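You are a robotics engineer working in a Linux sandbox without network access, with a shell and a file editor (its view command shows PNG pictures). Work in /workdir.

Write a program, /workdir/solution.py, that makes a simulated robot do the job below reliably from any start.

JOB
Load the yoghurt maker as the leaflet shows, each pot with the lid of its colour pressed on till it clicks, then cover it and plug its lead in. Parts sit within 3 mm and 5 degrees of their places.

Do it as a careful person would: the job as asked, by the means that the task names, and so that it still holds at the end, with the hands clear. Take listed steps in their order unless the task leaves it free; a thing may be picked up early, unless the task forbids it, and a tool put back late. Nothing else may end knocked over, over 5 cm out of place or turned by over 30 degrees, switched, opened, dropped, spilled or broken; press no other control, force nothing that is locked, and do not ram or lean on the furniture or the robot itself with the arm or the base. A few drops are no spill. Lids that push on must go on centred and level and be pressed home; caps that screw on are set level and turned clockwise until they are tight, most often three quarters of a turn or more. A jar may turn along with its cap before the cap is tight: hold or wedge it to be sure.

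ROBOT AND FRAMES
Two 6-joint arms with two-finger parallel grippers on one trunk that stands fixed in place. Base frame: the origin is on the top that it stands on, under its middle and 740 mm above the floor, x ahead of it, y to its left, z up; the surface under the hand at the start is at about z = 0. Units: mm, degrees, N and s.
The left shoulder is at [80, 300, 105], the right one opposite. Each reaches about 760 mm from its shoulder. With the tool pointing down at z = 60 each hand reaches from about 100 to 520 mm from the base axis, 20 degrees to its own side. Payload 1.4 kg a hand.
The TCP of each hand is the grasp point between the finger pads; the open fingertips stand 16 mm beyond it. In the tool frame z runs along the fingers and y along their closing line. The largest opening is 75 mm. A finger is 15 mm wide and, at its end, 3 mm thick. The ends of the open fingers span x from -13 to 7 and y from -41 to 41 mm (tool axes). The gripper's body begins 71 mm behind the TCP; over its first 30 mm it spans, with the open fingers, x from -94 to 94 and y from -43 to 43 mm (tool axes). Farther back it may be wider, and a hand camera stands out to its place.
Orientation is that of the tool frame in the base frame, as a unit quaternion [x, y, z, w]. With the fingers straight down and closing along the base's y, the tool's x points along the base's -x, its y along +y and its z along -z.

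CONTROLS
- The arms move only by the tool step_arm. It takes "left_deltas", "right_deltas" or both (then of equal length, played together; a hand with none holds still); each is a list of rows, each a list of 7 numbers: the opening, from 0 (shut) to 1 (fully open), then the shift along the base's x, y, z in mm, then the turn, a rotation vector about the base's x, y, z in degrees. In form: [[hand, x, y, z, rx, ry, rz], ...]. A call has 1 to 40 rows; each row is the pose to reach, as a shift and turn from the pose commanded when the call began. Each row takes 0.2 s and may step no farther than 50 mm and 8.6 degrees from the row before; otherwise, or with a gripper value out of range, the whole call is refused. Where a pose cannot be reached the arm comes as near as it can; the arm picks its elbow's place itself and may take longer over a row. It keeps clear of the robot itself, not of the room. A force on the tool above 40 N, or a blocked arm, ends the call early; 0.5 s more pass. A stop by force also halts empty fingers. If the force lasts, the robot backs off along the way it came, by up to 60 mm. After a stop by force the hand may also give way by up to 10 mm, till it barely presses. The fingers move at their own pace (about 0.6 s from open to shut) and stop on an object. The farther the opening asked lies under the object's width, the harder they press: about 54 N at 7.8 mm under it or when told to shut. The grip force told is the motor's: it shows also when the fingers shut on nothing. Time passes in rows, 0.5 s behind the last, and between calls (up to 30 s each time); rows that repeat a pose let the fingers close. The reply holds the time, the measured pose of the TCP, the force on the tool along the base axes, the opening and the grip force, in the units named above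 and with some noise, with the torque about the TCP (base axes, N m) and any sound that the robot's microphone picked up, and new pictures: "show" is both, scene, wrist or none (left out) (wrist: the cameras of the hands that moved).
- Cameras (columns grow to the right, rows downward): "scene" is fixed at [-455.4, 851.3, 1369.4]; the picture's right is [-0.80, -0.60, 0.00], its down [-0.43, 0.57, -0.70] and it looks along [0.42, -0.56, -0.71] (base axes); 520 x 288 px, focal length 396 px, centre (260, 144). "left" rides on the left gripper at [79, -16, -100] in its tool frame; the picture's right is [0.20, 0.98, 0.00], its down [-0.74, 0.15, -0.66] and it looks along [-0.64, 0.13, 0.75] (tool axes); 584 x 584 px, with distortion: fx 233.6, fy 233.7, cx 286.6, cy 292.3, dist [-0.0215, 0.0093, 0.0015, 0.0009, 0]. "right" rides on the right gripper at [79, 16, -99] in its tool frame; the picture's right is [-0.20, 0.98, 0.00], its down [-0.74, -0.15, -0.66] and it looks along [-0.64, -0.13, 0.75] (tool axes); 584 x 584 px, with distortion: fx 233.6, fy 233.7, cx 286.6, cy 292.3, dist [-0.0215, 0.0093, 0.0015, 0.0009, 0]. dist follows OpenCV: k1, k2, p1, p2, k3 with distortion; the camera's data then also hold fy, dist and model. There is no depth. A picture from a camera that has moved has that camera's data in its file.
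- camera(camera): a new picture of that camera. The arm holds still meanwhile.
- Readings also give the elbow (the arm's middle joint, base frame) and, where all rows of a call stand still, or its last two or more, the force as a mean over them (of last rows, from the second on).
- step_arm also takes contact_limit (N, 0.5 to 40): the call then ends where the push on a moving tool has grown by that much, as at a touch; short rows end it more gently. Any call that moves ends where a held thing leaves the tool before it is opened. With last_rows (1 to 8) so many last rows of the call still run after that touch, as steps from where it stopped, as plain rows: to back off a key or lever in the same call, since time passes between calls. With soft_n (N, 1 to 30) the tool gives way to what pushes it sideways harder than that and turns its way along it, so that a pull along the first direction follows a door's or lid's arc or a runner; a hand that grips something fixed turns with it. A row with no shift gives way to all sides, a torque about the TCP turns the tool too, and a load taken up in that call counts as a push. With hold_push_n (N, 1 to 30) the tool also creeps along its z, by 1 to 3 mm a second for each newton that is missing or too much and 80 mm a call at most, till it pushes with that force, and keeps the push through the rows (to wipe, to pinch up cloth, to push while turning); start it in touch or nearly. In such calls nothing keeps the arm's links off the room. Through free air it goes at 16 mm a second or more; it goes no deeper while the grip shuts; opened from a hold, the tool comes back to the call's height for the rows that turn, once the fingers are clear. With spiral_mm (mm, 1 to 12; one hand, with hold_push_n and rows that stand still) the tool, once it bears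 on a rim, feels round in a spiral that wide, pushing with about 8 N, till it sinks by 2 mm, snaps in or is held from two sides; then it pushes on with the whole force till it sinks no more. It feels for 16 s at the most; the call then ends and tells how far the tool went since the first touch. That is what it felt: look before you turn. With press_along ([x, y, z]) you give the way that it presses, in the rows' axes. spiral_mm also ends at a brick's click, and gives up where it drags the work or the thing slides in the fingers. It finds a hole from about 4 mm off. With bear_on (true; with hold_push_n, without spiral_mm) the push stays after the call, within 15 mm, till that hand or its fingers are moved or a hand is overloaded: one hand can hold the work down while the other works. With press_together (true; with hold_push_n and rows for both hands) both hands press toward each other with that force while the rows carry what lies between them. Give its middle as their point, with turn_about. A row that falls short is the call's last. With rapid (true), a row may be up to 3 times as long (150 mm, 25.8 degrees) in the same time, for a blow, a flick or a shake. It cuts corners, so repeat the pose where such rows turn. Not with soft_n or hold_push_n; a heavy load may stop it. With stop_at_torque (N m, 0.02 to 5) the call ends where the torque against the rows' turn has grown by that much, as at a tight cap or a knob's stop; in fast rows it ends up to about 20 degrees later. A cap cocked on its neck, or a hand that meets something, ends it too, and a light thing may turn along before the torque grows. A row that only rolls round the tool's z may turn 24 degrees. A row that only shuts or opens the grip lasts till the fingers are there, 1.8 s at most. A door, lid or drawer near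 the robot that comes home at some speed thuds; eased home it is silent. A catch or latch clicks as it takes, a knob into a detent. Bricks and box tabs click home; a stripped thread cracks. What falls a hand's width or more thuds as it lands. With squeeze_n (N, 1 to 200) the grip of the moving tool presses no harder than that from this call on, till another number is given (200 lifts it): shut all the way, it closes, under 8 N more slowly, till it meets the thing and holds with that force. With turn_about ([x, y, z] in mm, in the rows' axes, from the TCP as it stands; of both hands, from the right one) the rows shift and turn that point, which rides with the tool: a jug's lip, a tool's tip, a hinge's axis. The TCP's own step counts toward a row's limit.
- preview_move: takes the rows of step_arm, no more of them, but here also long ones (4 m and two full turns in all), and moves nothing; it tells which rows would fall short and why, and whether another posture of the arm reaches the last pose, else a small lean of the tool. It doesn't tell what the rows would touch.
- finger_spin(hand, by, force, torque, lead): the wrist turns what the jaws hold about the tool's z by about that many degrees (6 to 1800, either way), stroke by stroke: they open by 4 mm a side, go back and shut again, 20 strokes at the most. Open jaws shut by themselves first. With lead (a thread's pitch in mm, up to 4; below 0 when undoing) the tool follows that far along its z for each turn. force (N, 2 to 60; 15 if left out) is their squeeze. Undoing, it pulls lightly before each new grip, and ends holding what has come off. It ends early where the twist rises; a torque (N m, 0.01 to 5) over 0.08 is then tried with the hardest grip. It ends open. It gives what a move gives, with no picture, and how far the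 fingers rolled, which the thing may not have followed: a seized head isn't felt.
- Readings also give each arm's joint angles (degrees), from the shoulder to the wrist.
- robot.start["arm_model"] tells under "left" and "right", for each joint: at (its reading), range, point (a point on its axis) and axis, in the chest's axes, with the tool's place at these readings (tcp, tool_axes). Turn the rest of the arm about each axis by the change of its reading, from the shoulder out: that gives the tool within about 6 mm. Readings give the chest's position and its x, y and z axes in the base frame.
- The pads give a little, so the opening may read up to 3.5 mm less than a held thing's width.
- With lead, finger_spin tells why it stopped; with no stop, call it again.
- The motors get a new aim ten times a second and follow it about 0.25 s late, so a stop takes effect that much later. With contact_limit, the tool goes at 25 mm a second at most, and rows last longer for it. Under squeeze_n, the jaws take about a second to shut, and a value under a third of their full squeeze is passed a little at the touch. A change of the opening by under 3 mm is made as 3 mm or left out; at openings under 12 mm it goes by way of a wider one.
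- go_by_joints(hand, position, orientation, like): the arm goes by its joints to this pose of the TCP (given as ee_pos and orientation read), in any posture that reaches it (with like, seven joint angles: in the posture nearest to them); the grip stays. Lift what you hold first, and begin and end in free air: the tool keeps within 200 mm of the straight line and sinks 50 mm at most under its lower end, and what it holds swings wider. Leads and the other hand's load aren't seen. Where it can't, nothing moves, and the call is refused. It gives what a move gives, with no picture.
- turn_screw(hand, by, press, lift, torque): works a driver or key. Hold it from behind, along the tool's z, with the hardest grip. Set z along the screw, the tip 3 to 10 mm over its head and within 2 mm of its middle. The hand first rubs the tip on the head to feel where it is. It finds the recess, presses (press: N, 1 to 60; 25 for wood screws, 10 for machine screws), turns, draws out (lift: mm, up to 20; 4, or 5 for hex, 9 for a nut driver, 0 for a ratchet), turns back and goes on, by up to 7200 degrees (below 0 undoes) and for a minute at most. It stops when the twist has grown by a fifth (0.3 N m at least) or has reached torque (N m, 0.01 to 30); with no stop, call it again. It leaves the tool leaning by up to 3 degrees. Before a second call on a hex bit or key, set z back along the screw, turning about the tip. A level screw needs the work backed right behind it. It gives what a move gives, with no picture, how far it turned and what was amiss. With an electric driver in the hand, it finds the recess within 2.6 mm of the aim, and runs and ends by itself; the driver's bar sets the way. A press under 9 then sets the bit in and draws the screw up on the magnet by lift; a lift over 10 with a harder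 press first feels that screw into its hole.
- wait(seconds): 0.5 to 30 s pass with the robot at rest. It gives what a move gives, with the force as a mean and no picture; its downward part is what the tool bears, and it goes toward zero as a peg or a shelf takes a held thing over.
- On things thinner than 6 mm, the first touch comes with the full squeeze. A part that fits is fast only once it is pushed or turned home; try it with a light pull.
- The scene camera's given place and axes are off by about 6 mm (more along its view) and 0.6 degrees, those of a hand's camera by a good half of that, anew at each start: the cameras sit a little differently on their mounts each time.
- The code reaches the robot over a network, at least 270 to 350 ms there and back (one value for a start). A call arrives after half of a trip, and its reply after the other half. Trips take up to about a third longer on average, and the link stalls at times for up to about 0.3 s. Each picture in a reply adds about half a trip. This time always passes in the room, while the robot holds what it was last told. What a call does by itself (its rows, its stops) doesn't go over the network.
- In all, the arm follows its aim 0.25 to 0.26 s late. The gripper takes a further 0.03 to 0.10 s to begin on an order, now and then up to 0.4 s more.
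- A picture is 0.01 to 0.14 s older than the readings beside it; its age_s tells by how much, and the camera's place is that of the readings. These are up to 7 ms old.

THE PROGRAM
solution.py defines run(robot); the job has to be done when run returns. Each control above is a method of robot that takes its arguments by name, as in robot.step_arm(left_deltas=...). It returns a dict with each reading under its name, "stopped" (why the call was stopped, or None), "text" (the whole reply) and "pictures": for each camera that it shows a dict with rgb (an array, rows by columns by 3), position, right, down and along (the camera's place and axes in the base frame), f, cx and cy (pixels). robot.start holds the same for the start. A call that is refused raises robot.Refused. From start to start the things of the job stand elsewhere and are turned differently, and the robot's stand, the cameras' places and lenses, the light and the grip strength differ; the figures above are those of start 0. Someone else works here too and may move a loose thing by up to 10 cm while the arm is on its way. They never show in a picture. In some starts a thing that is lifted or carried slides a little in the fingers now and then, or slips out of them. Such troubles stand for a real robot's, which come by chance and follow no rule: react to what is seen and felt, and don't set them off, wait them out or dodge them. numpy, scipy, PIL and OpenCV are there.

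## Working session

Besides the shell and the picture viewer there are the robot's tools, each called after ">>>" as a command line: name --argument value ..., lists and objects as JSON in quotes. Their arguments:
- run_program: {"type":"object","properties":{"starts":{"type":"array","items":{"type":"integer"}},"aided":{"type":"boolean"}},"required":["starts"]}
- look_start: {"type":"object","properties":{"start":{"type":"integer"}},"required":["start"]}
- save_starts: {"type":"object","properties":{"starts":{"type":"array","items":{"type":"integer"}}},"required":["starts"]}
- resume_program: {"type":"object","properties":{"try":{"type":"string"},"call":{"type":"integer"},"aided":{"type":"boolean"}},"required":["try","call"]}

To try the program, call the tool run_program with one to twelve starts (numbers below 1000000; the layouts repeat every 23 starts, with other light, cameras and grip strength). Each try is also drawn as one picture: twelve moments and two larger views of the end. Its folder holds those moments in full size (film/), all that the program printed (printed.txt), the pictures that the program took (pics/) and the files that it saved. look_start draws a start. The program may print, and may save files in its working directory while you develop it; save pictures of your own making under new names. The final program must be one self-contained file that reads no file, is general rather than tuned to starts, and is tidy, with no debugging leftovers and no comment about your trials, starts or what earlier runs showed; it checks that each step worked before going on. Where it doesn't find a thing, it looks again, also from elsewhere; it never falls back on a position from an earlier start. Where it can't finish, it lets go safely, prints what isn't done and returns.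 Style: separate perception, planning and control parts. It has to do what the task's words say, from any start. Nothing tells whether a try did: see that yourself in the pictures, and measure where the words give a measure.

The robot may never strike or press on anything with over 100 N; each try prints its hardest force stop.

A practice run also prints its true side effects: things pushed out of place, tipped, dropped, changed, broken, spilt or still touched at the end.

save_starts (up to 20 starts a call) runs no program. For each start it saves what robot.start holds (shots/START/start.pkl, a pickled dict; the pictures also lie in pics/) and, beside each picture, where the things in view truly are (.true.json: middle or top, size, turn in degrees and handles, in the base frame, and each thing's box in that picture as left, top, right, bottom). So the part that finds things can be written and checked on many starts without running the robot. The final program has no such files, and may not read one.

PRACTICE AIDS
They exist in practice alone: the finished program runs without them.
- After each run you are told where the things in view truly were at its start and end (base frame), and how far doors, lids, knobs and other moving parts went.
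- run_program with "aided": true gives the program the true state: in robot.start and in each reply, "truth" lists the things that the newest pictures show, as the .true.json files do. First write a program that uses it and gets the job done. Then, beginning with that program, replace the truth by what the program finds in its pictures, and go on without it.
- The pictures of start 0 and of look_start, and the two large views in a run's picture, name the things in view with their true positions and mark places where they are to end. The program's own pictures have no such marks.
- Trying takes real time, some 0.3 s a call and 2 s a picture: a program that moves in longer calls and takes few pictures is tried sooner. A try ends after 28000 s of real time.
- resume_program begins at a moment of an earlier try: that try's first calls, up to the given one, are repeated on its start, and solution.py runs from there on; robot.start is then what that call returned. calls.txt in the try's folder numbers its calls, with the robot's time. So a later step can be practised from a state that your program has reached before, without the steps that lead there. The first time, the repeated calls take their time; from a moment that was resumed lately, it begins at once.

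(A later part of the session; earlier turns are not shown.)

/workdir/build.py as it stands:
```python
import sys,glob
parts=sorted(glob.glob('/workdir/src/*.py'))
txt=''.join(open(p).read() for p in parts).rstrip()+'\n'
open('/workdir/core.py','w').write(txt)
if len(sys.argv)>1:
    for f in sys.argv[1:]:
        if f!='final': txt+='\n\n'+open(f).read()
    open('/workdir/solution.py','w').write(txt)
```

```bash
cd /workdir && cat src/80_job* ; cat exp/dev.py; cat dev1.py; cat mk
```

```text
# =============================================================================
# The job
# =============================================================================

# As the leaflet shows: plain in the middle, then damson, then quince, which starts by the socket.
LEAFLET = [("white", 0), ("purple", 2), ("purple", 4), ("purple", 6), ("yellow", 1), ("yellow", 3), ("yellow", 5)]

# Stances (outward swing, radius, height, tilt) of a first and a second round of pictures.
SURVEYS = [[(40, 200, 250, 20), (-5, 200, 250, 20), (-50, 200, 250, 20), (-60, 170, 170, 3), (0, 190, 170, 3), (60, 190, 170, 3)],
           [(25, 330, 240, 30), (-25, 330, 240, 30), (-70, 260, 220, 20), (60, 190, 170, 3)]]


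class Job:
    TRIES = 5

    def __init__(self, robot):
        self.robot = robot
        self.arms = [Arm(robot, "left"), Arm(robot, "right")]
        self.scene = Scene()
        self.planner = Planner(self.scene, self.arms)
        self.handler = Handler(self.arms, self.scene, self.planner)
        self.shots = {}

    def steps(self):
        """The steps in their order, as (description, method, arguments)."""
        return ([("find the things", self.survey, ()), ("turn the socket towards the plug", self.face_socket, ())]
                + [(f"put a {colour} pot in well {well}", self.load_pot, (colour, well)) for colour, well in LEAFLET]
                + [(f"press a {colour} lid on the pot in well {well}", self.lid_pot, (colour, well)) for colour, well in LEAFLET]
                + [("put the cover on", self.put_cover_on, ()), ("plug the lead in", self.plug_in, ())])

    def survey(self):
        """Look round with both hands, calibrate the arms and map the table."""
        stances = SURVEYS[bool(self.shots)]
        for arm in self.arms:
            taken = []
            for swing, *rest in stances:
                self.handler.go(arm, stance(arm, -swing * arm.linkage.side, *rest))
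                taken.append((arm.view(), arm.joints))
            arm.calibration.mount = measure_mount([view for view, _ in taken])
            for view, joints in taken:
                self.shots[View(view.picture, arm.calibration.mount, view.tool, view.opening)] = arm.calibration, joints
        maker = calibrate_by_survey(self.shots)
        if maker is None:
            raise Trouble("the maker is not to be seen")
        self.scene.maker = Thing("maker", "white", maker)
        for view in self.shots:
            self.scene.take_in(view)

    def search(self, kind, colour, found):
        """Look where the thing was, behind the maker and all over the table, till found() gives something."""
        known = [thing.place for thing in self.scene.loose if (thing.kind, thing.colour) == (kind, colour)]
        maker = self.scene.maker.place
        behind = maker + 90 * unit(bearing(maker - self.planner.nearest_arm(maker).linkage.base))
        sweeps = [(arm.linkage.base + radius * unit(swing * arm.linkage.side), arm)
                  for arm in self.arms for radius, swing in ((450, 0), (450, 40), (300, 75), (420, -35), (280, -70), (620, 10))]
        places = [(place, None) for place in self.scene.hints[-2:][::-1] + known[:3] + [behind]] + sweeps
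        self.scene.hints = []
        result = found()
        while not result and places:
            self.handler.look_at(*places.pop(0))
            result = found()
        if not result:
            raise Trouble(f"no {Thing(kind, colour, np.eye(4)).name} is to be found within reach")
        return result

    def fetch(self, kind, colour, seat):
        """Get a thing into the hand that can fit it, by way of other places if need be. Returns that arm."""
        def next_move(things):
            goal = apply(self.scene.maker.pose, seat)
            return self.planner.next_move([(thing, goal) for thing in things])

        for _ in range(8):
            for arm in self.arms:
                if arm.load:
                    return arm
            move = self.search(kind, colour, lambda: next_move(self.scene.of_kind(kind, colour)))
            if not self.handler.inspect(move):
                continue
            better = self.handler.vetted(move.arm, lambda: next_move([move.thing]))
            if better and better.arm is move.arm:
                {"fit": self.handler.pick_up, "stage": self.handler.stage, "drag": self.handler.drag}[better.action](better)
        raise Trouble(f"the {kind} could not be fetched")

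    def find_plug(self):
        return self.search("plug", "dark", lambda: max(self.scene.of_kind("plug", "dark"), default=None,
                                                       key=lambda plug: plug.support))

    def face_socket(self):
        """While the maker is empty and light, turn it if the plug could not be pushed into its socket otherwise."""
        self.handler.look_at(self.find_plug().place)
        maker, home = self.scene.maker, self.scene.maker.place.copy()
        left = self.planner.maker_turn(self.find_plug())
        for _ in range(10):
            if abs(left) < 7:
                return
            before = bearing(maker.pose[:, 0])
            self.handler.turn_maker(left / math.ceil(abs(left) / 45), home)
            left -= wrap(bearing(maker.pose[:, 0]) - before)
        raise Trouble("the maker does not turn")

    def fitted(self, arm, shaft, seat):
        """Let go of the thing in its seat, and see that it stays there."""
        part = replace(arm.load, pose=seat)
        if not self.scene.admit(self.handler.let_go(arm, shaft), part):
            raise Trouble(f"the {part.name} is not in its place")

    def load_pot(self, colour, well):
        seat = WELLS[well] + WELL_FLOOR * UP
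        arm = self.fetch("pot", colour, seat)
        shaft = self.handler.bring(arm, seat, DECK - WELL_FLOOR + 10)
        if arm.sink(shaft, beyond=10) > 8:
            raise Trouble("the pot does not go into its well")
        self.fitted(arm, shaft, standing(seat))

    def lid_pot(self, colour, well):
        seat = WELLS[well] + LID_SEAT * UP
        arm = self.fetch("lid", colour, seat)
        shaft = self.handler.bring(arm, seat, WELL_FLOOR + HEIGHT["pot"] - LID_SEAT + 8)
        if not self.handler.press_home(arm, shaft):
            raise Trouble("the lid does not click")
        self.fitted(arm, shaft, standing(seat))

    def put_cover_on(self):
        seat = DECK * UP
        arm = self.fetch("cover", "green", seat)
        shaft = self.handler.bring(arm, seat, LID_SEAT + HEIGHT["lid"] - DECK + 10)
        if arm.sink(shaft, beyond=10) > 5:
            raise Trouble("the cover does not go inside the rim")
        self.fitted(arm, shaft, standing(seat))

    def plug_in(self):
        arm = next((arm for arm in self.arms if arm.load), None)
        if arm is None:
            plug = self.find_plug()
            move = self.planner.plugging(plug, self.scene.maker.pose)
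            move = move and self.handler.inspect(move) and self.planner.plugging(plug, self.scene.maker.pose)
            if not move:
                raise Trouble("the plug cannot be taken")
            self.handler.pick_up(move, lift=40)
            arm = move.arm
        seated = self.handler.offer_plug(arm)
        if not self.handler.push_plug(arm, seated):
            raise Trouble("the plug does not click in")
        balls = hand_balls(arm, GRIPS["plug"].release)
        shaft = shaft_over(arm, seated, balls, self.planner.ceiling, 0) or Shaft(seated, np.zeros((1, 3)))
        self.fitted(arm, shaft, PLUG_SEAT)

    def quietly(self, action, *arguments):
        """Carry out an action. Returns the trouble that it ran into, or None."""
        try:
            action(*arguments)
        except (Trouble, self.robot.Refused) as trouble:
            return trouble
        return None

    def attempt(self, action, arguments):
        """Try a step, and again after trouble. Returns the last trouble if it never works."""
        for count in range(self.TRIES):
            trouble = self.quietly(action, *arguments)
            if trouble is None:
                break
            self.quietly(self.handler.recover)
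            if count % 2:
                self.quietly(self.handler.put_back)
        return trouble

    def run(self):
        steps = self.steps()
        for index, (description, action, arguments) in enumerate(steps):
            trouble = self.attempt(action, arguments)
            if trouble:
                print(f"Could not {description}: {trouble}.")
                print("Not done: " + "; ".join(step[0] for step in steps[index:]) + ".")
                self.quietly(self.handler.put_back)
                break
        else:
            print("The maker is loaded, covered and plugged in.")
        for arm in self.arms:
            self.quietly(self.handler.park, arm)


def run(robot):
    Job(robot).run()
import pickle,sys,os,copy,traceback,time as _time
np.set_printoptions(precision=1,suppress=True,linewidth=200)
RESUME=None
class Rec:
    def __init__(s,r,n=0): s.r=r; s.start=r.start; s.Refused=r.Refused; s.n=n; s.t=0; s.now=r.start.get('truth') or []; s.log=[]
    def __getattr__(s,n):
        def f(**k):
            o=getattr(s.r,n)(**k); s.n+=1; s.t=o.get('time_s',s.t); s.now=o.get('truth') or s.now
            x=[l for l in o['text'].split('\n') if not l.startswith(('left_','right_','time_s','chest','stops so far','every row'))]
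            if x: T('!',' | '.join(x)[:230])
            s.log.append((s.n,{a:b for a,b in o.items() if a not in('pictures','text')})); return o
        return f
REC=None; TR=[]; VIEWS=[]; JOB=None
def T(*a): TR.append(f'{REC.n} {REC.t:.0f}s '+' '.join(str(round(x,2)) if isinstance(x,float) else str(x) for x in a))
def tru(kind,near):
    nm={'pot':'yoghurt pot','lid':'lid','cover':'cover','plug':'plug','maker':'maker'}[kind]
    c=[t for t in REC.now if t['name'].endswith(nm)]
    if not c: return None
    t=min(c,key=lambda t:length(np.array(t['centre'])-near)); P=np.array(t['centre'],float)
    if kind=='maker': return apply(standing(P*[1,1,0],t['yaw']+180),[-9.5,-4.2,0]),wrap(t['yaw']+180)
    return P-[0,0,HEIGHT[kind]/2],t['tilt']
def wrapm(cls,name,after):
    old=getattr(cls,name)
    def f(self,*a,**k):
        r=old(self,*a,**k); after(self,r,*a,**k); return r
    setattr(cls,name,f)
FITS=[]
_fe=fit_edges
def fit_edges(*a,**k):
    f=_fe(*a,**k); FITS.append(f); del FITS[:-400]; return f
fs=lambda n=1:' '.join(f'{f.share:.2f}/{f.count}' for f in FITS[-n:])
def dsc(a,p): return f"t{lean(p@DOWN):.0f}/{wrap(bearing(np.cross(p[:3,1],UP))-bearing(p[:3,3]-a.linkage.base)):.0f}"
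def onview(a,v):
    if len(REC.log)>1 and a.name+'_ee_pos' in REC.log[-2][1]:
        d=length(np.subtract(REC.log[-1][1][a.name+'_ee_pos'],REC.log[-2][1][a.name+'_ee_pos']))
        if d>.5 and (not VIEWS or VIEWS[-1]['n']!=REC.n): T(' drift',d)
    S=JOB.scene; VIEWS.append(dict(n=REC.n,arm=a.name,pic={k:x for k,x in v.picture.items() if k!='rgb'},mount=v.mount,tool=v.tool,opening=v.opening,load=copy.deepcopy(a.load),maker=copy.deepcopy(S.maker),fitted=copy.deepcopy(S.fitted),loose=copy.deepcopy(S.loose),truth=REC.now,by=sys._getframe(3).f_code.co_name))
wrapm(Arm,'view',onview)
wrapm(Scene,'confirm',lambda s,r,v,t,d:T(' confirm',t.name,r,t.place,fs(),tru(t.kind,t.place)))
_tm=Scene.track_maker
def tm(s,*a):
    del FITS[:]; r=_tm(s,*a); f=max(FITS,key=lambda f:f.count*f.share); T(' maker',r,s.maker.place,bearing(s.maker.pose[:,0]),f'{f.share:.2f}/{f.count} n{len(FITS)}',tru('maker',s.maker.place)); return r
Scene.track_maker=tm
wrapm(Scene,'track_socket',lambda s,r,*a:T(' socket',r,apply(s.maker.pose,[133,0,0]),fs(2)))
wrapm(Scene,'admit',lambda s,r,v,p:T(' admit',r,fs(),FITS[-1].pose[:3,3]-s.on_maker(p).place,tru(p.kind,s.on_maker(p).place)))
_ml=measure_load
def measure_load(v,l):
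    del FITS[:]; _ml(v,l); FITS[1:]=[best_fit(FITS[1:])]
def onload(s,r,a):
    G=inverse(a.load.pose); T(' load',apply(G,[0,0,9]),'pitch',lean(G@DOWN),'lean',lean(r[1].pose),r[1].place,fs(2),'w',a.opening,tru(a.load.kind,r[1].place))
wrapm(Handler,'check_load',onload)
wrapm(Arm,'sink',lambda a,r,sh,**k:T(' sink',float(r),'off',difference(sh.pose,a.tool)[:2],'F',a.force))
wrapm(Arm,'bear',lambda a,r,g,w,F,l:T('  bear',F,difference(g,a.tool),a.force,a.snapped))
wrapm(Planner,'next_move',lambda s,m,t:T('plan',len(t),*((m.action,m.arm.name,m.thing.name,m.thing.place,dsc(m.arm,m.pick.pose),m.goal,float(m.cost)) if m else ())))
wrapm(Planner,'maker_turn',lambda s,r,p:T('turn',r,p.place,bearing(p.pose[:,0])))
wrapm(Planner,'lookout',lambda s,r,p,a=None:T('lookout',p))
wrapm(Job,'survey',lambda s,r:T('survey',s.scene.maker.place,[a.calibration.offsets for a in s.arms],' '.join(f'{t.colour[0]}{t.kind[:2]}{t.support:.1f}@{t.place[0]:.0f},{t.place[1]:.0f}' for t in s.scene.loose)))
def onq(s,r,action,*a):
    if r: T('TROUBLE',action.__name__,r); print(REC.n,action.__name__,a if action.__name__!='park' else '',str(r)[:100])
wrapm(Job,'quietly',onq)
_att=Job.attempt; STATES={}
def att(self,action,args):
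    i=[(s[1].__name__,s[2]) for s in _steps(self)].index((action.__name__,args)); T('STEP',i,action.__name__,args,f'cpu{_time.process_time():.0f}')
    STATES[i]=pickle.dumps(dict(n=REC.n,scene={k:([vars(t) for t in v] if k in('loose','fitted') else vars(v) if k=='maker' and v else v) for k,v in vars(self.scene).items()},arms=[(a.calibration.offsets,a.calibration.mount,a.aim,a.asked_opening) for a in self.arms]))
    return _att(self,action,args)
Job.attempt=att; _steps=Job.steps
def run(robot):
    global REC,JOB
    REC=Rec(robot)
    if RESUME:
        st=pickle.loads(pickle.load(open(f'/workdir/runs/{RESUME[0]}/states.pkl','rb'))[RESUME[1]]); REC.n=st['n']
        REC.start=dict(robot.start,pictures={h:dict(position=[0,0,0],right=[1,0,0],down=[0,1,0],along=[0,0,1]) for h in('left','right')})
    JOB=Job(REC)
    if RESUME:
        for k,v in st['scene'].items(): setattr(JOB.scene,k,[Thing(**t) for t in v] if k in('loose','fitted') else Thing(**v) if k=='maker' else v)
        for a,(o,m,aim,op) in zip(JOB.arms,st['arms']): a.calibration.adopt(o); a.calibration.mount=m; a.aim=aim; a.asked_opening=op; a.reply=dict(a.reply,pictures={})
        Job.steps=lambda s:_steps(s)[RESUME[1]:RESUME[2]]
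    try: JOB.run()
    except Exception: print(traceback.format_exc()[-900:])
    finally:
        open('trace.txt','w').write('\n'.join(TR)+'\n'); pickle.dump(STATES,open('states.pkl','wb'))
        pickle.dump(([{k:(vars(x) if isinstance(x,Thing) else [vars(t) for t in x] if k in('loose','fitted') else x) for k,x in v.items()} for v in VIEWS],REC.log),open('views.pkl','wb'))
        print('calls',REC.n,'time',REC.t,'cpu',round(_time.process_time()))
import os,pickle,glob,json,time,sys
os.system('python3 /workdir/build.py')
from core import *
np.set_printoptions(precision=2,suppress=True,linewidth=200)
def readpose(o,h):
    T=shift(*o[h+'_ee_pos']); T[:3,:3]=Rotation.from_quat(o[h+'_orientation']).as_matrix(); return T
def campose(p):
    T=shift(*p['position']); T[:3,:3]=Rotation.from_matrix(np.array([p['right'],p['down'],p['along']]).T).as_matrix(); return T
def rawview(o,h):
    T=readpose(o,h); p=o['pictures'][h]; return View(p,inverse(T)@campose(p),T,o[h+'_grip_width'])
def bgr(v): return np.clip(v.image,0,255).astype(np.uint8)[...,::-1].copy()
def dots(im,px,col,s=1,o=(0,0),r=1):
    for p in (np.asarray(px)-o+.5)*s-.5:
        if abs(p).max()<3000: cv2.circle(im,(int(p[0]*16),int(p[1]*16)),int(r*14),col,-1,cv2.LINE_AA,4)
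def crop(v,P,half=60,size=400,sets=(),label=None,raw=False):
    c=np.round(v.project(np.array(P))).astype(int); o=c-half
    src=v.picture['rgb'][...,::-1] if raw else bgr(v)
    im=np.pad(src,((600,600),(600,600),(0,0)))[o[1]+600:o[1]+600+2*half,o[0]+600:o[0]+600+2*half]
    im=cv2.resize(im,(size,size),interpolation=cv2.INTER_CUBIC)
    for pts,col in sets: dots(im,v.project(pts),col,size/2/half,o)
    im=im[::-1,::-1].copy()
    if label: cv2.putText(im,str(label),(3,14),0,.5,(0,0,255),1)
    return im
def outline(v,shape,pose):
    r=shape(apply(inverse(pose),v.eye)); P=apply(pose,r[:,:3]); return P[v.sees(P)] if len(P) else P
def tile(ims,cols,out='tmp/a.png'):
    ims=list(ims)
    while len(ims)%cols: ims.append(ims[0]*0)
    cv2.imwrite(out,np.vstack([np.hstack(ims[i:i+cols]) for i in range(0,len(ims),cols)]))
def views_of(run,cal='runs/011_start1/cal.pkl',h='right'):
    ex=pickle.load(open(cal,'rb')); L=pickle.load(open(f'runs/{run}/log.pkl','rb'))[0]; i=int(h=='right')
    c=Calibration(Linkage(h)); c.adopt(ex['off'][i]); out=[]
    for n,o in enumerate(L):
        if h in o.get('pictures',{}) and h+'_ee_pos' in o:
            v=View(o['pictures'][h],ex['mount'][i],c.tool(c.linkage.joints(readpose(o,h))),o[h+'_grip_width']); v.n=n; v.o=o; out.append(v)
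    return out,ex['M']
def rectify(v,pose,u,w,res=.1):
    """picture warped on the plane pose @ (u,w,0)"""
    U,W=np.meshgrid(np.arange(*u,res),np.arange(w[1],w[0],-res)); px=v.project(apply(pose,np.dstack([U,W,0*U])))
    im=np.clip(v.sample(v.image,px,cv2.INTER_CUBIC),0,255); im=((im/255)**.7*255).astype(np.uint8)[...,::-1].copy()
    for x in range(int(np.ceil(u[0]/5)*5),int(u[1]),5):
        X=int((x-u[0])/res); im[::6,X]=(0,0,255); cv2.putText(im,str(x),(X,10),0,.35,(0,255,255))
    for y in range(int(np.ceil(w[0]/5)*5)+5,int(w[1]),5):
        Y=int((w[1]-y)/res); im[Y,::6]=(0,0,255); cv2.putText(im,str(y),(0,Y),0,.35,(0,255,255))
    return im
def rviews(run):
    """views recorded by exp/dev.py"""
    d=glob.glob(f'runs/{run}*')[0]; V,log=pickle.load(open(d+'/views.pkl','rb')); out={}; off=0
    F=sorted(glob.glob(d+'/pics/*.png')); F=[f for f in F if not os.path.basename(f).startswith('000')]
    keys=list(dict.fromkeys((x['n'],x['arm']) for x in V)); byn={(int(os.path.basename(f).split('_')[0]),os.path.basename(f).split('_')[1][:-4]):f for f in F}
    if not all(k in byn for k in keys):
        ks=sorted(byn); idx={}
        for k in keys:
            x=[x for x in V if (x['n'],x['arm'])==k][0]
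            idx[k]=min((q for q in ks if q[1]==k[1]),key=lambda q:length(np.subtract(json.load(open(byn[q][:-4]+'.json'))['position'],x['pic']['position'])))
        byn={k:byn[q] for k,q in idx.items()}
    for x in V:
        k=(x['n'],x['arm'])
        if x['n'] in out: out[x['n']].bys.append(x['by']); continue
        v=View(dict(x['pic'],rgb=cv2.imread(byn[k])[...,::-1].copy()),x['mount'],x['tool'],x['opening']); v.n=x['n']; v.bys=[x['by']]; v.truth=x['truth']; v.arm=x['arm']
        S=Scene(); S.maker=x['maker'] and Thing(**x['maker']); S.fitted=[Thing(**t) for t in x['fitted']]; S.loose=[Thing(**t) for t in x['loose']]; v.scene=S; v.load=x['load'] and Thing(**x['load']); out[v.n]=v
    return out
def judged(v,shape,pose):
    """(good points, bad points) of a shape's visible edges"""
    r=shape(apply(inverse(pose),v.eye)); r=r[v.sees(apply(pose,r[:,:3]))]; P=apply(pose,r[:,:3]); px=v.project(P)
    al=v.project(apply(pose,r[:,:3]+.1*r[:,3:6]))-px; n=al[:,::-1]*[-1,1]/np.linalg.norm(al,axis=1)[:,None]
    o,c=v.find_edges(px,n,r[:,6:],2); g=(c>.03)&(abs(o)<.8); return [(P[g],(0,255,0)),(P[~g],(0,0,255))]
class FakeArm:
    def __init__(s,n,st):
        s.name=n; s.linkage=Linkage(n); s.calibration=Calibration(s.linkage); s.calibration.adopt(st[0]); s.calibration.mount=st[1]
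        s.tool=s.calibration.tool(s.linkage.joints(st[2])); s.load=None
def state(run,i):
    st=pickle.loads(pickle.load(open(glob.glob(f'runs/{run}*')[0]+'/states.pkl','rb'))[i]); S=Scene()
    for k,v in st['scene'].items(): setattr(S,k,[Thing(**t) for t in v] if k in('loose','fitted') else Thing(**v) if k=='maker' else v)
    A=[FakeArm(n,a) for n,a in zip(('left','right'),st['arms'])]
    return S,A,Planner(S,A)
def desc(a,p): return f"t{lean(p@DOWN):.0f}/{wrap(bearing(np.cross(p[:3,1],UP))-bearing(p[:3,3]-a.linkage.base)):.0f}"
#!/bin/bash
# ./mk            -> dev build;  ./mk RUN FIRST LAST -> dev build that resumes at step FIRST
cd /workdir; python3 build.py exp/dev.py $EXTRA
if [ -n "$1" ]; then sed -i "s/^RESUME=None/RESUME=('$1',$2,${3:-99})/" solution.py; grep -m1 "STEP $2 " runs/$1/trace.txt; fi
```

```bash
cd /workdir && grep -n "" runs/026_start7/trace.txt | sed -n '/^[0-9]*:2[89][0-9] /,/^[0-9]*:42[0-9] /p' | cut -d: -f2- | cut -c1-210 | head -70
```

```text
280 536s ! left joints allow a turn about the tool's z of: [150.0, -110.0]
281 537s ! left joints allow a turn about the tool's z of: [150.0, -110.0]
281 537s  confirm yellow pot True [19.5 98.1  1.6] 0.84/62 (array([ 29., 103.,   0.]), 0)
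281 537s plan 1 fit left yellow pot [19.5 98.1  1.6] t25/0 [401.5 100.   24.1] 3.62
283 541s ! left joints allow a turn about the tool's z of: [130.0, -130.0]
284 542s ! left joints allow a turn about the tool's z of: [130.0, -130.0]
284 542s  confirm yellow pot True [19.2 98.3  1.8] 0.88/65 (array([ 29., 103.,   0.]), 0)
285 544s ! left joints allow a turn about the tool's z of: [130.0, -130.0]
286 545s ! left joints allow a turn about the tool's z of: [130.0, -130.0]
287 546s ! left joints allow a turn about the tool's z of: [130.0, -130.0]
288 547s ! left joints allow a turn about the tool's z of: [130.0, -130.0]
289 549s ! left joints allow a turn about the tool's z of: [130.0, -130.0]
290 550s ! left joints allow a turn about the tool's z of: [130.0, -130.0]
291 551s ! left hand out of reach, approached as far as the arm can: row 1 (row 1: the arm would meet the robot's body; short by 5.0 mm and 1.0 degrees) | left joints allow a turn about the tool's z of: [130.0,
292 552s ! left hand out of reach, approached as far as the arm can: row 1 (row 1: the arm would meet the robot's body; short by 9.0 mm and 2.0 degrees) | left joints allow a turn about the tool's z of: [130.0,
293 553s ! left hand out of reach, approached as far as the arm can: row 1 (row 1: the arm would meet the robot's body; short by 9.0 mm and 2.0 degrees) | left joints allow a turn about the tool's z of: [130.0,
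294 554s ! left hand out of reach, approached as far as the arm can: row 1 (row 1: the arm would meet the robot's body; short by 10.0 mm and 2.0 degrees) | left joints allow a turn about the tool's z of: [130.0
295 555s ! left hand out of reach, approached as far as the arm can: row 1 (row 1: the arm would meet the robot's body; short by 9.0 mm and 2.0 degrees) | left joints allow a turn about the tool's z of: [130.0,
296 556s ! left hand out of reach, approached as far as the arm can: row 1 (row 1: the arm would meet the robot's body; short by 9.0 mm and 2.0 degrees) | left joints allow a turn about the tool's z of: [130.0,
297 557s ! left hand out of reach, approached as far as the arm can: row 1 (row 1: the arm would meet the robot's body; short by 9.0 mm and 2.0 degrees) | left joints allow a turn about the tool's z of: [130.0,
298 558s ! left hand out of reach, approached as far as the arm can: row 1 (row 1: the arm would meet the robot's body; short by 10.0 mm and 2.0 degrees) | left joints allow a turn about the tool's z of: [130.0
299 560s ! left hand out of reach, approached as far as the arm can: row 1 (row 1: the arm would meet the robot's body; short by 10.0 mm and 2.0 degrees) | left joints allow a turn about the tool's z of: [130.0
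300 560s ! left hand out of reach, approached as far as the arm can: row 1 (row 1: the arm would meet the robot's body; short by 9.0 mm and 2.0 degrees) | left joints allow a turn about the tool's z of: [130.0,
301 562s ! left hand out of reach, approached as far as the arm can: row 1 (row 1: the arm would meet the robot's body; short by 9.0 mm and 2.0 degrees) | left joints allow a turn about the tool's z of: [130.0,
302 563s ! left hand out of reach, approached as far as the arm can: row 1 (row 1: the arm would meet the robot's body; short by 10.0 mm and 2.0 degrees) | left joints allow a turn about the tool's z of: [130.0
303 564s ! left hand out of reach, approached as far as the arm can: row 1 (row 1: the arm would meet the robot's body; short by 9.0 mm and 2.0 degrees) | left joints allow a turn about the tool's z of: [130.0,
304 565s ! left hand out of reach, approached as far as the arm can: row 1 (row 1: the arm would meet the robot's body; short by 10.0 mm and 2.0 degrees) | left joints allow a turn about the tool's z of: [130.0
305 566s ! left hand out of reach, approached as far as the arm can: row 1 (row 1: the arm would meet the robot's body; short by 9.0 mm and 2.0 degrees) | left joints allow a turn about the tool's z of: [130.0,
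306 567s ! left hand out of reach, approached as far as the arm can: row 1 (row 1: the arm would meet the robot's body; short by 9.0 mm and 2.0 degrees) | left joints allow a turn about the tool's z of: [130.0,
307 568s ! left hand out of reach, approached as far as the arm can: row 1 (row 1: the arm would meet the robot's body; short by 10.0 mm and 2.0 degrees) | left joints allow a turn about the tool's z of: [130.0
308 569s ! left hand out of reach, approached as far as the arm can: row 1 (row 1: the arm would meet the robot's body; short by 10.0 mm and 2.0 degrees) | left joints allow a turn about the tool's z of: [130.0
309 570s ! left hand out of reach, approached as far as the arm can: row 1 (row 1: the arm would meet the robot's body; short by 10.0 mm and 2.0 degrees) | left joints allow a turn about the tool's z of: [130.0
310 571s ! left hand out of reach, approached as far as the arm can: row 1 (row 1: the arm would meet the robot's body; short by 9.0 mm and 2.0 degrees) | left joints allow a turn about the tool's z of: [130.0,
311 572s ! left hand out of reach, approached as far as the arm can: row 1 (row 1: the arm would meet the robot's body; short by 9.0 mm and 2.0 degrees) | left joints allow a turn about the tool's z of: [130.0,
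312 573s ! left hand out of reach, approached as far as the arm can: row 1 (row 1: the arm would meet the robot's body; short by 9.0 mm and 2.0 degrees) | left joints allow a turn about the tool's z of: [130.0,
313 574s ! left hand out of reach, approached as far as the arm can: row 1 (row 1: the arm would meet the robot's body; short by 9.0 mm and 2.0 degrees) | left joints allow a turn about the tool's z of: [130.0,
314 575s ! left hand out of reach, approached as far as the arm can: row 1 (row 1: the arm would meet the robot's body; short by 10.0 mm and 2.0 degrees) | left joints allow a turn about the tool's z of: [130.0
315 576s ! left hand out of reach, approached as far as the arm can: row 1 (row 1: the arm would meet the robot's body; short by 10.0 mm and 2.0 degrees) | left joints allow a turn about the tool's z of: [130.0
316 577s ! left hand out of reach, approached as far as the arm can: row 1 (row 1: the arm would meet the robot's body; short by 9.0 mm and 2.0 degrees) | left joints allow a turn about the tool's z of: [130.0,
317 578s ! left hand out of reach, approached as far as the arm can: row 1 (row 1: the arm would meet the robot's body; short by 9.0 mm and 2.0 degrees) | left joints allow a turn about the tool's z of: [130.0,
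318 580s ! left hand out of reach, approached as far as the arm can: row 1 (row 1: the arm would meet the robot's body; short by 9.0 mm and 2.0 degrees) | left joints allow a turn about the tool's z of: [130.0,
319 580s ! left hand out of reach, approached as far as the arm can: row 1 (row 1: the arm would meet the robot's body; short by 10.0 mm and 2.0 degrees) | left joints allow a turn about the tool's z of: [130.0
320 582s ! left hand out of reach, approached as far as the arm can: row 1 (row 1: the arm would meet the robot's body; short by 9.0 mm and 2.0 degrees) | left joints allow a turn about the tool's z of: [130.0,
321 583s ! left hand out of reach, approached as far as the arm can: row 1 (row 1: the arm would meet the robot's body; short by 9.0 mm and 2.0 degrees) | left joints allow a turn about the tool's z of: [130.0,
322 584s ! left hand out of reach, approached as far as the arm can: row 1 (row 1: the arm would meet the robot's body; short by 9.0 mm and 2.0 degrees) | left joints allow a turn about the tool's z of: [130.0,
323 585s ! left hand out of reach, approached as far as the arm can: row 1 (row 1: the arm would meet the robot's body; short by 10.0 mm and 2.0 degrees) | left joints allow a turn about the tool's z of: [130.0
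324 586s ! left hand out of reach, approached as far as the arm can: row 1 (row 1: the arm would meet the robot's body; short by 10.0 mm and 2.0 degrees) | left joints allow a turn about the tool's z of: [130.0
325 587s ! left hand out of reach, approached as far as the arm can: row 1 (row 1: the arm would meet the robot's body; short by 9.0 mm and 2.0 degrees) | left joints allow a turn about the tool's z of: [130.0,
325 587s  sink 10.62 off [-2.2 -7.3] F [-1.6 -6.   6.7]
325 587s TROUBLE load_pot the fingers met something on their way to the pot
326 588s ! left hand out of reach, approached as far as the arm can: row 2 (row 2: the arm would meet the robot's body; short by 18.0 mm and 4.0 degrees) | left joints allow a turn about the tool's z of: [30.0,
327 590s ! left joints allow a turn about the tool's z of: [130.0, -130.0]
328 591s ! right joints allow a turn about the tool's z of: [120.0, -130.0]
328 591s plan 1 fit left yellow pot [19.2 98.3  1.8] t25/0 [401.5 100.   24.1] 3.6
329 593s ! left joints allow a turn about the tool's z of: [130.0, -130.0]
330 594s ! left joints allow a turn about the tool's z of: [130.0, -130.0]
330 594s  confirm yellow pot True [19.1 98.7  1.5] 0.85/63 (array([ 29., 103.,   0.]), 0)
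330 594s plan 1 fit left yellow pot [19.1 98.7  1.5] t25/0 [401.5 100.   24.1] 3.53
332 598s ! left joints allow a turn about the tool's z of: [130.0, -130.0]
333 599s ! left joints allow a turn about the tool's z of: [130.0, -130.0]
333 599s  drift 0.55
333 599s  confirm yellow pot True [19.2 98.6  1.7] 0.89/66 (array([ 29., 103.,   0.]), 0)
334 601s ! left joints allow a turn about the tool's z of: [130.0, -130.0]
335 602s ! left joints allow a turn about the tool's z of: [130.0, -130.0]
336 603s ! left joints allow a turn about the tool's z of: [130.0, -130.0]
337 604s ! left joints allow a turn about the tool's z of: [130.0, -130.0]
338 606s ! left joints allow a turn about the tool's z of: [130.0, -130.0]
339 607s ! left joints allow a turn about the tool's z of: [130.0, -130.0]
340 608s ! left hand out of reach, approached as far as the arm can: row 1 (row 1: the arm would meet the robot's body; short by 6.0 mm and 2.0 degrees) | left joints allow a turn about the tool's z of: [130.0,
341 609s ! left hand out of reach, approached as far as the arm can: row 1 (row 1: the arm would meet the robot's body; short by 11.0 mm and 3.0 degrees) | left joints allow a turn about the tool's z of: [130.0
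```

```bash
cd /workdir && sed -n '/STEP 17/,$p' runs/026_start0/trace.txt | cut -c1-200; echo; sed -n '/STEP 17/,$p' runs/026_start4/trace.txt | cut -c1-200
```

```text
663 1201s STEP 17 plug_in () cpu115
664 1207s ! right joints allow a turn about the tool's z of: [80.0, -160.0]
665 1208s ! right joints allow a turn about the tool's z of: [80.0, -160.0]
665 1208s  confirm plug True [ 273.4 -121.2    2.3] 0.90/46 None
666 1212s ! right joints allow a turn about the tool's z of: [80.0, -170.0]
667 1213s ! right joints allow a turn about the tool's z of: [80.0, -170.0]
667 1213s  drift 0.54
667 1213s  confirm plug True [ 275.4 -121.6    0.7] 0.94/44 None
668 1215s ! right joints allow a turn about the tool's z of: [80.0, -170.0]
669 1216s ! right joints allow a turn about the tool's z of: [80.0, -170.0]
670 1217s ! right joints allow a turn about the tool's z of: [80.0, -170.0]
671 1218s ! right joints allow a turn about the tool's z of: [80.0, -170.0]
672 1220s ! right joints allow a turn about the tool's z of: [80.0, -170.0]
673 1221s ! right joints allow a turn about the tool's z of: [80.0, -170.0]
674 1222s ! right joints allow a turn about the tool's z of: [80.0, -170.0]
674 1222s  sink -0.19 off [0.3 0.4] F [-0.1 -1.1  1.3]
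675 1224s ! right joints allow a turn about the tool's z of: [80.0, -170.0]
676 1225s ! right joints allow a turn about the tool's z of: [80.0, -170.0]
677 1227s ! right joints allow a turn about the tool's z of: [80.0, -170.0]
678 1228s ! right joints allow a turn about the tool's z of: [80.0, -170.0]
678 1228s  drift 0.55
678 1228s  load [-1.3  0.1  7.3] pitch 1.74 lean 1.33 [ 273.6 -126.    44.1] 0.87/13 0.94/15 w 19.2 None
679 1234s ! right joints allow a turn about the tool's z of: [160.0, -80.0]
680 1235s ! right joints allow a turn about the tool's z of: [160.0, -80.0]
680 1235s  load [-1.2  0.1  7.3] pitch 1.41 lean 0.3 [ 343.6 -135.4   44.9] 0.94/15 0.94/15 w 19.0 None
680 1235s  socket True [ 329.  -180.1    0. ] 0.84/43 0.84/43
681 1237s ! right joints allow a turn about the tool's z of: [160.0, -80.0]
682 1238s ! right joints allow a turn about the tool's z of: [160.0, -80.0]
683 1239s ! right joints allow a turn about the tool's z of: [160.0, -80.0]
683 1239s  load [-1.1  0.2  7.4] pitch 1.16 lean 0.3 [ 339.1 -144.2   25.6] 0.88/14 0.88/15 w 19.0 None
683 1239s  socket True [ 329.8 -179.8    0.1] 0.84/38 0.84/38
684 1241s ! right joints allow a turn about the tool's z of: [160.0, -80.0]
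685 1243s ! right joints allow a turn about the tool's z of: [160.0, -80.0]
686 1244s ! right joints allow a turn about the tool's z of: [160.0, -80.0]
687 1245s ! right joints allow a turn about the tool's z of: [160.0, -80.0]
687 1245s  sink 3.35 off [-0.5 -0.1] F [-0.4  0.1  7.9]
688 1246s ! right joints allow a turn about the tool's z of: [160.0, -80.0]
688 1246s  load [-1.1  0.2  7.4] pitch 1.16 lean 0.2 [ 339.2 -144.1    3.4] 0.31/5 0.54/7 w 19.0 None
688 1246s  socket True [ 329.5 -179.1    0.1] 0.98/40 0.98/40
689 1248s ! right joints allow a turn about the tool's z of: [160.0, -80.0]
690 1249s ! right joints allow a turn about the tool's z of: [160.0, -80.0]
691 1251s ! right joints allow a turn about the tool's z of: [160.0, -80.0]
692 1252s ! right joints allow a turn about the tool's z of: [160.0, -80.0]
692 1252s   bear 1 [ 2.1 12.4  0.7 -0.2  0.4  0.1] [ 2.   2.4 -1.3] False
693 1254s ! right joints allow a turn about the tool's z of: [160.0, -80.0]
693 1254s   bear 3 [ 0.3  7.1  0.5 -1.1  0.7  0.2] [ 1.9  2.8 -1.1] False
694 1256s ! right joints allow a turn about the tool's z of: [170.0, -80.0]
694 1256s   bear 6 [ 1.   4.2  0.4 -0.4 -0.1 -0.3] [1.7 6.2 2.4] False
695 1258s ! right joints allow a turn about the tool's z of: [170.0, -80.0]
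695 1258s   bear 9 [ 0.5  0.4  0.1 -0.4 -0.1 -0.3] [0.1 7.6 0.3] False
696 1259s ! right joints allow a turn about the tool's z of: [170.0, -70.0]
696 1259s   bear 12 [ 0.3 -1.1  0.5  0.2 -0.3 -0.5] [ 4.  13.4  5.6] False
697 1261s ! right joints allow a turn about the tool's z of: [170.0, -70.0]
697 1261s   bear 15 [ 0.6 -3.  -0.3  0.3 -0.1 -0.8] [ 1.4 14.6  2.8] False
698 1263s ! right joints allow a turn about the tool's z of: [170.0, -70.0]
698 1263s   bear 18 [-0.1 -4.2 -1.1  0.5 -0.2 -0.9] [ 4.7 19.9  4.8] False
699 1264s ! right joints allow a turn about the tool's z of: [170.0, -70.0] | heard: snap
699 1264s   bear 21 [-1.3 -8.6 -1.8  0.1  0.2 -0.8] [ 3.7 19.6  5.4] True
700 1268s ! right joints allow a turn about the tool's z of: [170.0, -70.0]
700 1268s   bear 0 [-0.7 -3.2 -0.9  1.3 -0.2  0.2] [ 0.9  0.7 -3.8] True
701 1270s ! right joints allow a turn about the tool's z of: [170.0, -70.0]
702 1271s ! right joints allow a turn about the tool's z of: [170.0, -70.0]
703 1273s ! right joints allow a turn about the tool's z of: [170.0, -70.0]
704 1274s ! right joints allow a turn about the tool's z of: [170.0, -70.0]
704 1274s  admit True 0.67/33 [-0.4 -0.7  0.5] None
705 1282s ! right joints allow a turn about the tool's z of: [100.0, -110.0]

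574 1164s STEP 17 plug_in () cpu204
575 1170s ! right joints allow a turn about the tool's z of: [80.0, -170.0]
576 1170s ! right joints allow a turn about the tool's z of: [80.0, -170.0]
576 1170s  confirm plug True [ 268.  -119.1    3.4] 0.88/45 None
577 1175s ! right joints allow a turn about the tool's z of: [80.0, -170.0]
578 1176s ! right joints allow a turn about the tool's z of: [80.0, -170.0]
578 1176s  confirm plug True [ 270.1 -119.2    1.1] 0.91/43 None
579 1178s ! right joints allow a turn about the tool's z of: [80.0, -170.0]
580 1179s ! right joints allow a turn about the tool's z of: [80.0, -170.0]
581 1180s ! right joints allow a turn about the tool's z of: [80.0, -170.0]
582 1182s ! right joints allow a turn about the tool's z of: [80.0, -170.0]
583 1183s ! right joints allow a turn about the tool's z of: [80.0, -170.0]
584 1184s ! right joints allow a turn about the tool's z of: [80.0, -170.0]
584 1184s  sink -0.11 off [-0.1 -0.2] F [ 0.  -0.6  1.1]
585 1186s ! right joints allow a turn about the tool's z of: [80.0, -170.0]
586 1188s ! right joints allow a turn about the tool's z of: [80.0, -170.0]
587 1189s ! right joints allow a turn about the tool's z of: [80.0, -170.0]
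588 1190s ! right joints allow a turn about the tool's z of: [80.0, -170.0]
588 1190s  load [ 1.2 -0.1 10.4] pitch 4.17 lean 1.46 [ 272.2 -120.9   40.1] 0.84/16 0.95/18 w 19.2 None
589 1197s ! right joints allow a turn about the tool's z of: [180.0, -60.0]
590 1198s ! right joints allow a turn about the tool's z of: [180.0, -60.0]
590 1198s  load [ 1.1 -0.1 10.4] pitch 4.55 lean 0.6 [ 350.8 -117.7   45.2] 0.94/17 0.94/17 w 19.1 None
590 1198s  socket True [ 349.1 -168.1    1.9] 1.00/38 1.00/38
591 1200s ! right joints allow a turn about the tool's z of: [180.0, -60.0]
592 1202s ! right joints allow a turn about the tool's z of: [180.0, -60.0]
593 1203s ! right joints allow a turn about the tool's z of: [180.0, -60.0]
593 1203s  load [ 1.  -0.1 10.3] pitch 4.72 lean 0.59 [ 347.7 -131.9   25.8] 0.83/15 0.84/16 w 19.1 None
593 1203s  socket True [ 349.4 -167.7    2. ] 0.97/32 0.97/32
594 1205s ! right joints allow a turn about the tool's z of: [180.0, -60.0]
595 1206s ! right joints allow a turn about the tool's z of: [180.0, -60.0]
596 1207s ! right joints allow a turn about the tool's z of: [180.0, -60.0]
597 1208s ! right joints allow a turn about the tool's z of: [180.0, -60.0]
598 1210s ! right joints allow a turn about the tool's z of: [180.0, -60.0]
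599 1211s ! right joints allow a turn about the tool's z of: [180.0, -60.0]
599 1211s  sink -2.07 off [-0.2 -0.9] F [-2.2 -0.2  6.4]
600 1212s ! right joints allow a turn about the tool's z of: [180.0, -60.0]
600 1212s  load [ 1.  -0.1 10.3] pitch 4.72 lean 0.34 [ 349.  -131.7   -0.1] 0.17/3 0.31/4 w 19.1 None
600 1212s  socket False [ 349.4 -167.7    2. ] 0.00/0 0.25/4
601 1214s ! right joints allow a turn about the tool's z of: [180.0, -60.0]
602 1215s ! right joints allow a turn about the tool's z of: [180.0, -60.0]
603 1217s ! right joints allow a turn about the tool's z of: [180.0, -60.0]
604 1218s ! right joints allow a turn about the tool's z of: [180.0, -60.0]
604 1218s   bear 1 [-0.6 12.2  0.4 -0.3  0.2  0. ] [ 1.5 -0.2  0.4] False
605 1220s ! right joints allow a turn about the tool's z of: [180.0, -60.0]
605 1220s   bear 3 [-1.5  8.7  0.8 -0.5  0.1 -0.1] [1.4 3.7 0.8] False
606 1222s ! right joints allow a turn about the tool's z of: [180.0, -60.0]
606 1222s   bear 6 [-0.7  5.1  1.9 -0.2  0.1 -0.6] [1.7 6.3 3.9] False
607 1224s ! right joints allow a turn about the tool's z of: [180.0, -60.0]
607 1224s   bear 9 [-0.3  1.6  1.2 -0.   0.3 -0.6] [-1.2 10.6  6.3] False
608 1225s ! right joints allow a turn about the tool's z of: [180.0, -60.0]
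608 1225s   bear 12 [-0.3 -0.2  0.8  0.7  0.1 -1. ] [ 1.3 14.7  3.6] False
609 1227s ! right joints allow a turn about the tool's z of: [190.0, -60.0] | heard: snap
609 1227s   bear 15 [-0.1 -4.6 -0.3  0.4  0.3 -1.1] [-2.5 14.7  0.9] True
610 1230s ! right joints allow a turn about the tool's z of: [190.0, -60.0]
610 1230s   bear 0 [ 0.  -0.9  0.4  1.2 -0.2 -0.1] [ 0.7  1.8 -4.4] True
611 1232s ! right joints allow a turn about the tool's z of: [180.0, -60.0]
612 1234s ! right joints allow a turn about the tool's z of: [190.0, -60.0]
613 1235s ! right joints allow a turn about the tool's z of: [180.0, -60.0]
614 1236s ! right joints allow a turn about the tool's z of: [180.0, -60.0]
614 1236s  drift 0.94
614 1236s  admit True 0.60/29 [-0.5 -0.3  1.5] None
615 1246s ! right joints allow a turn about the tool's z of: [120.0, -130.0]
```

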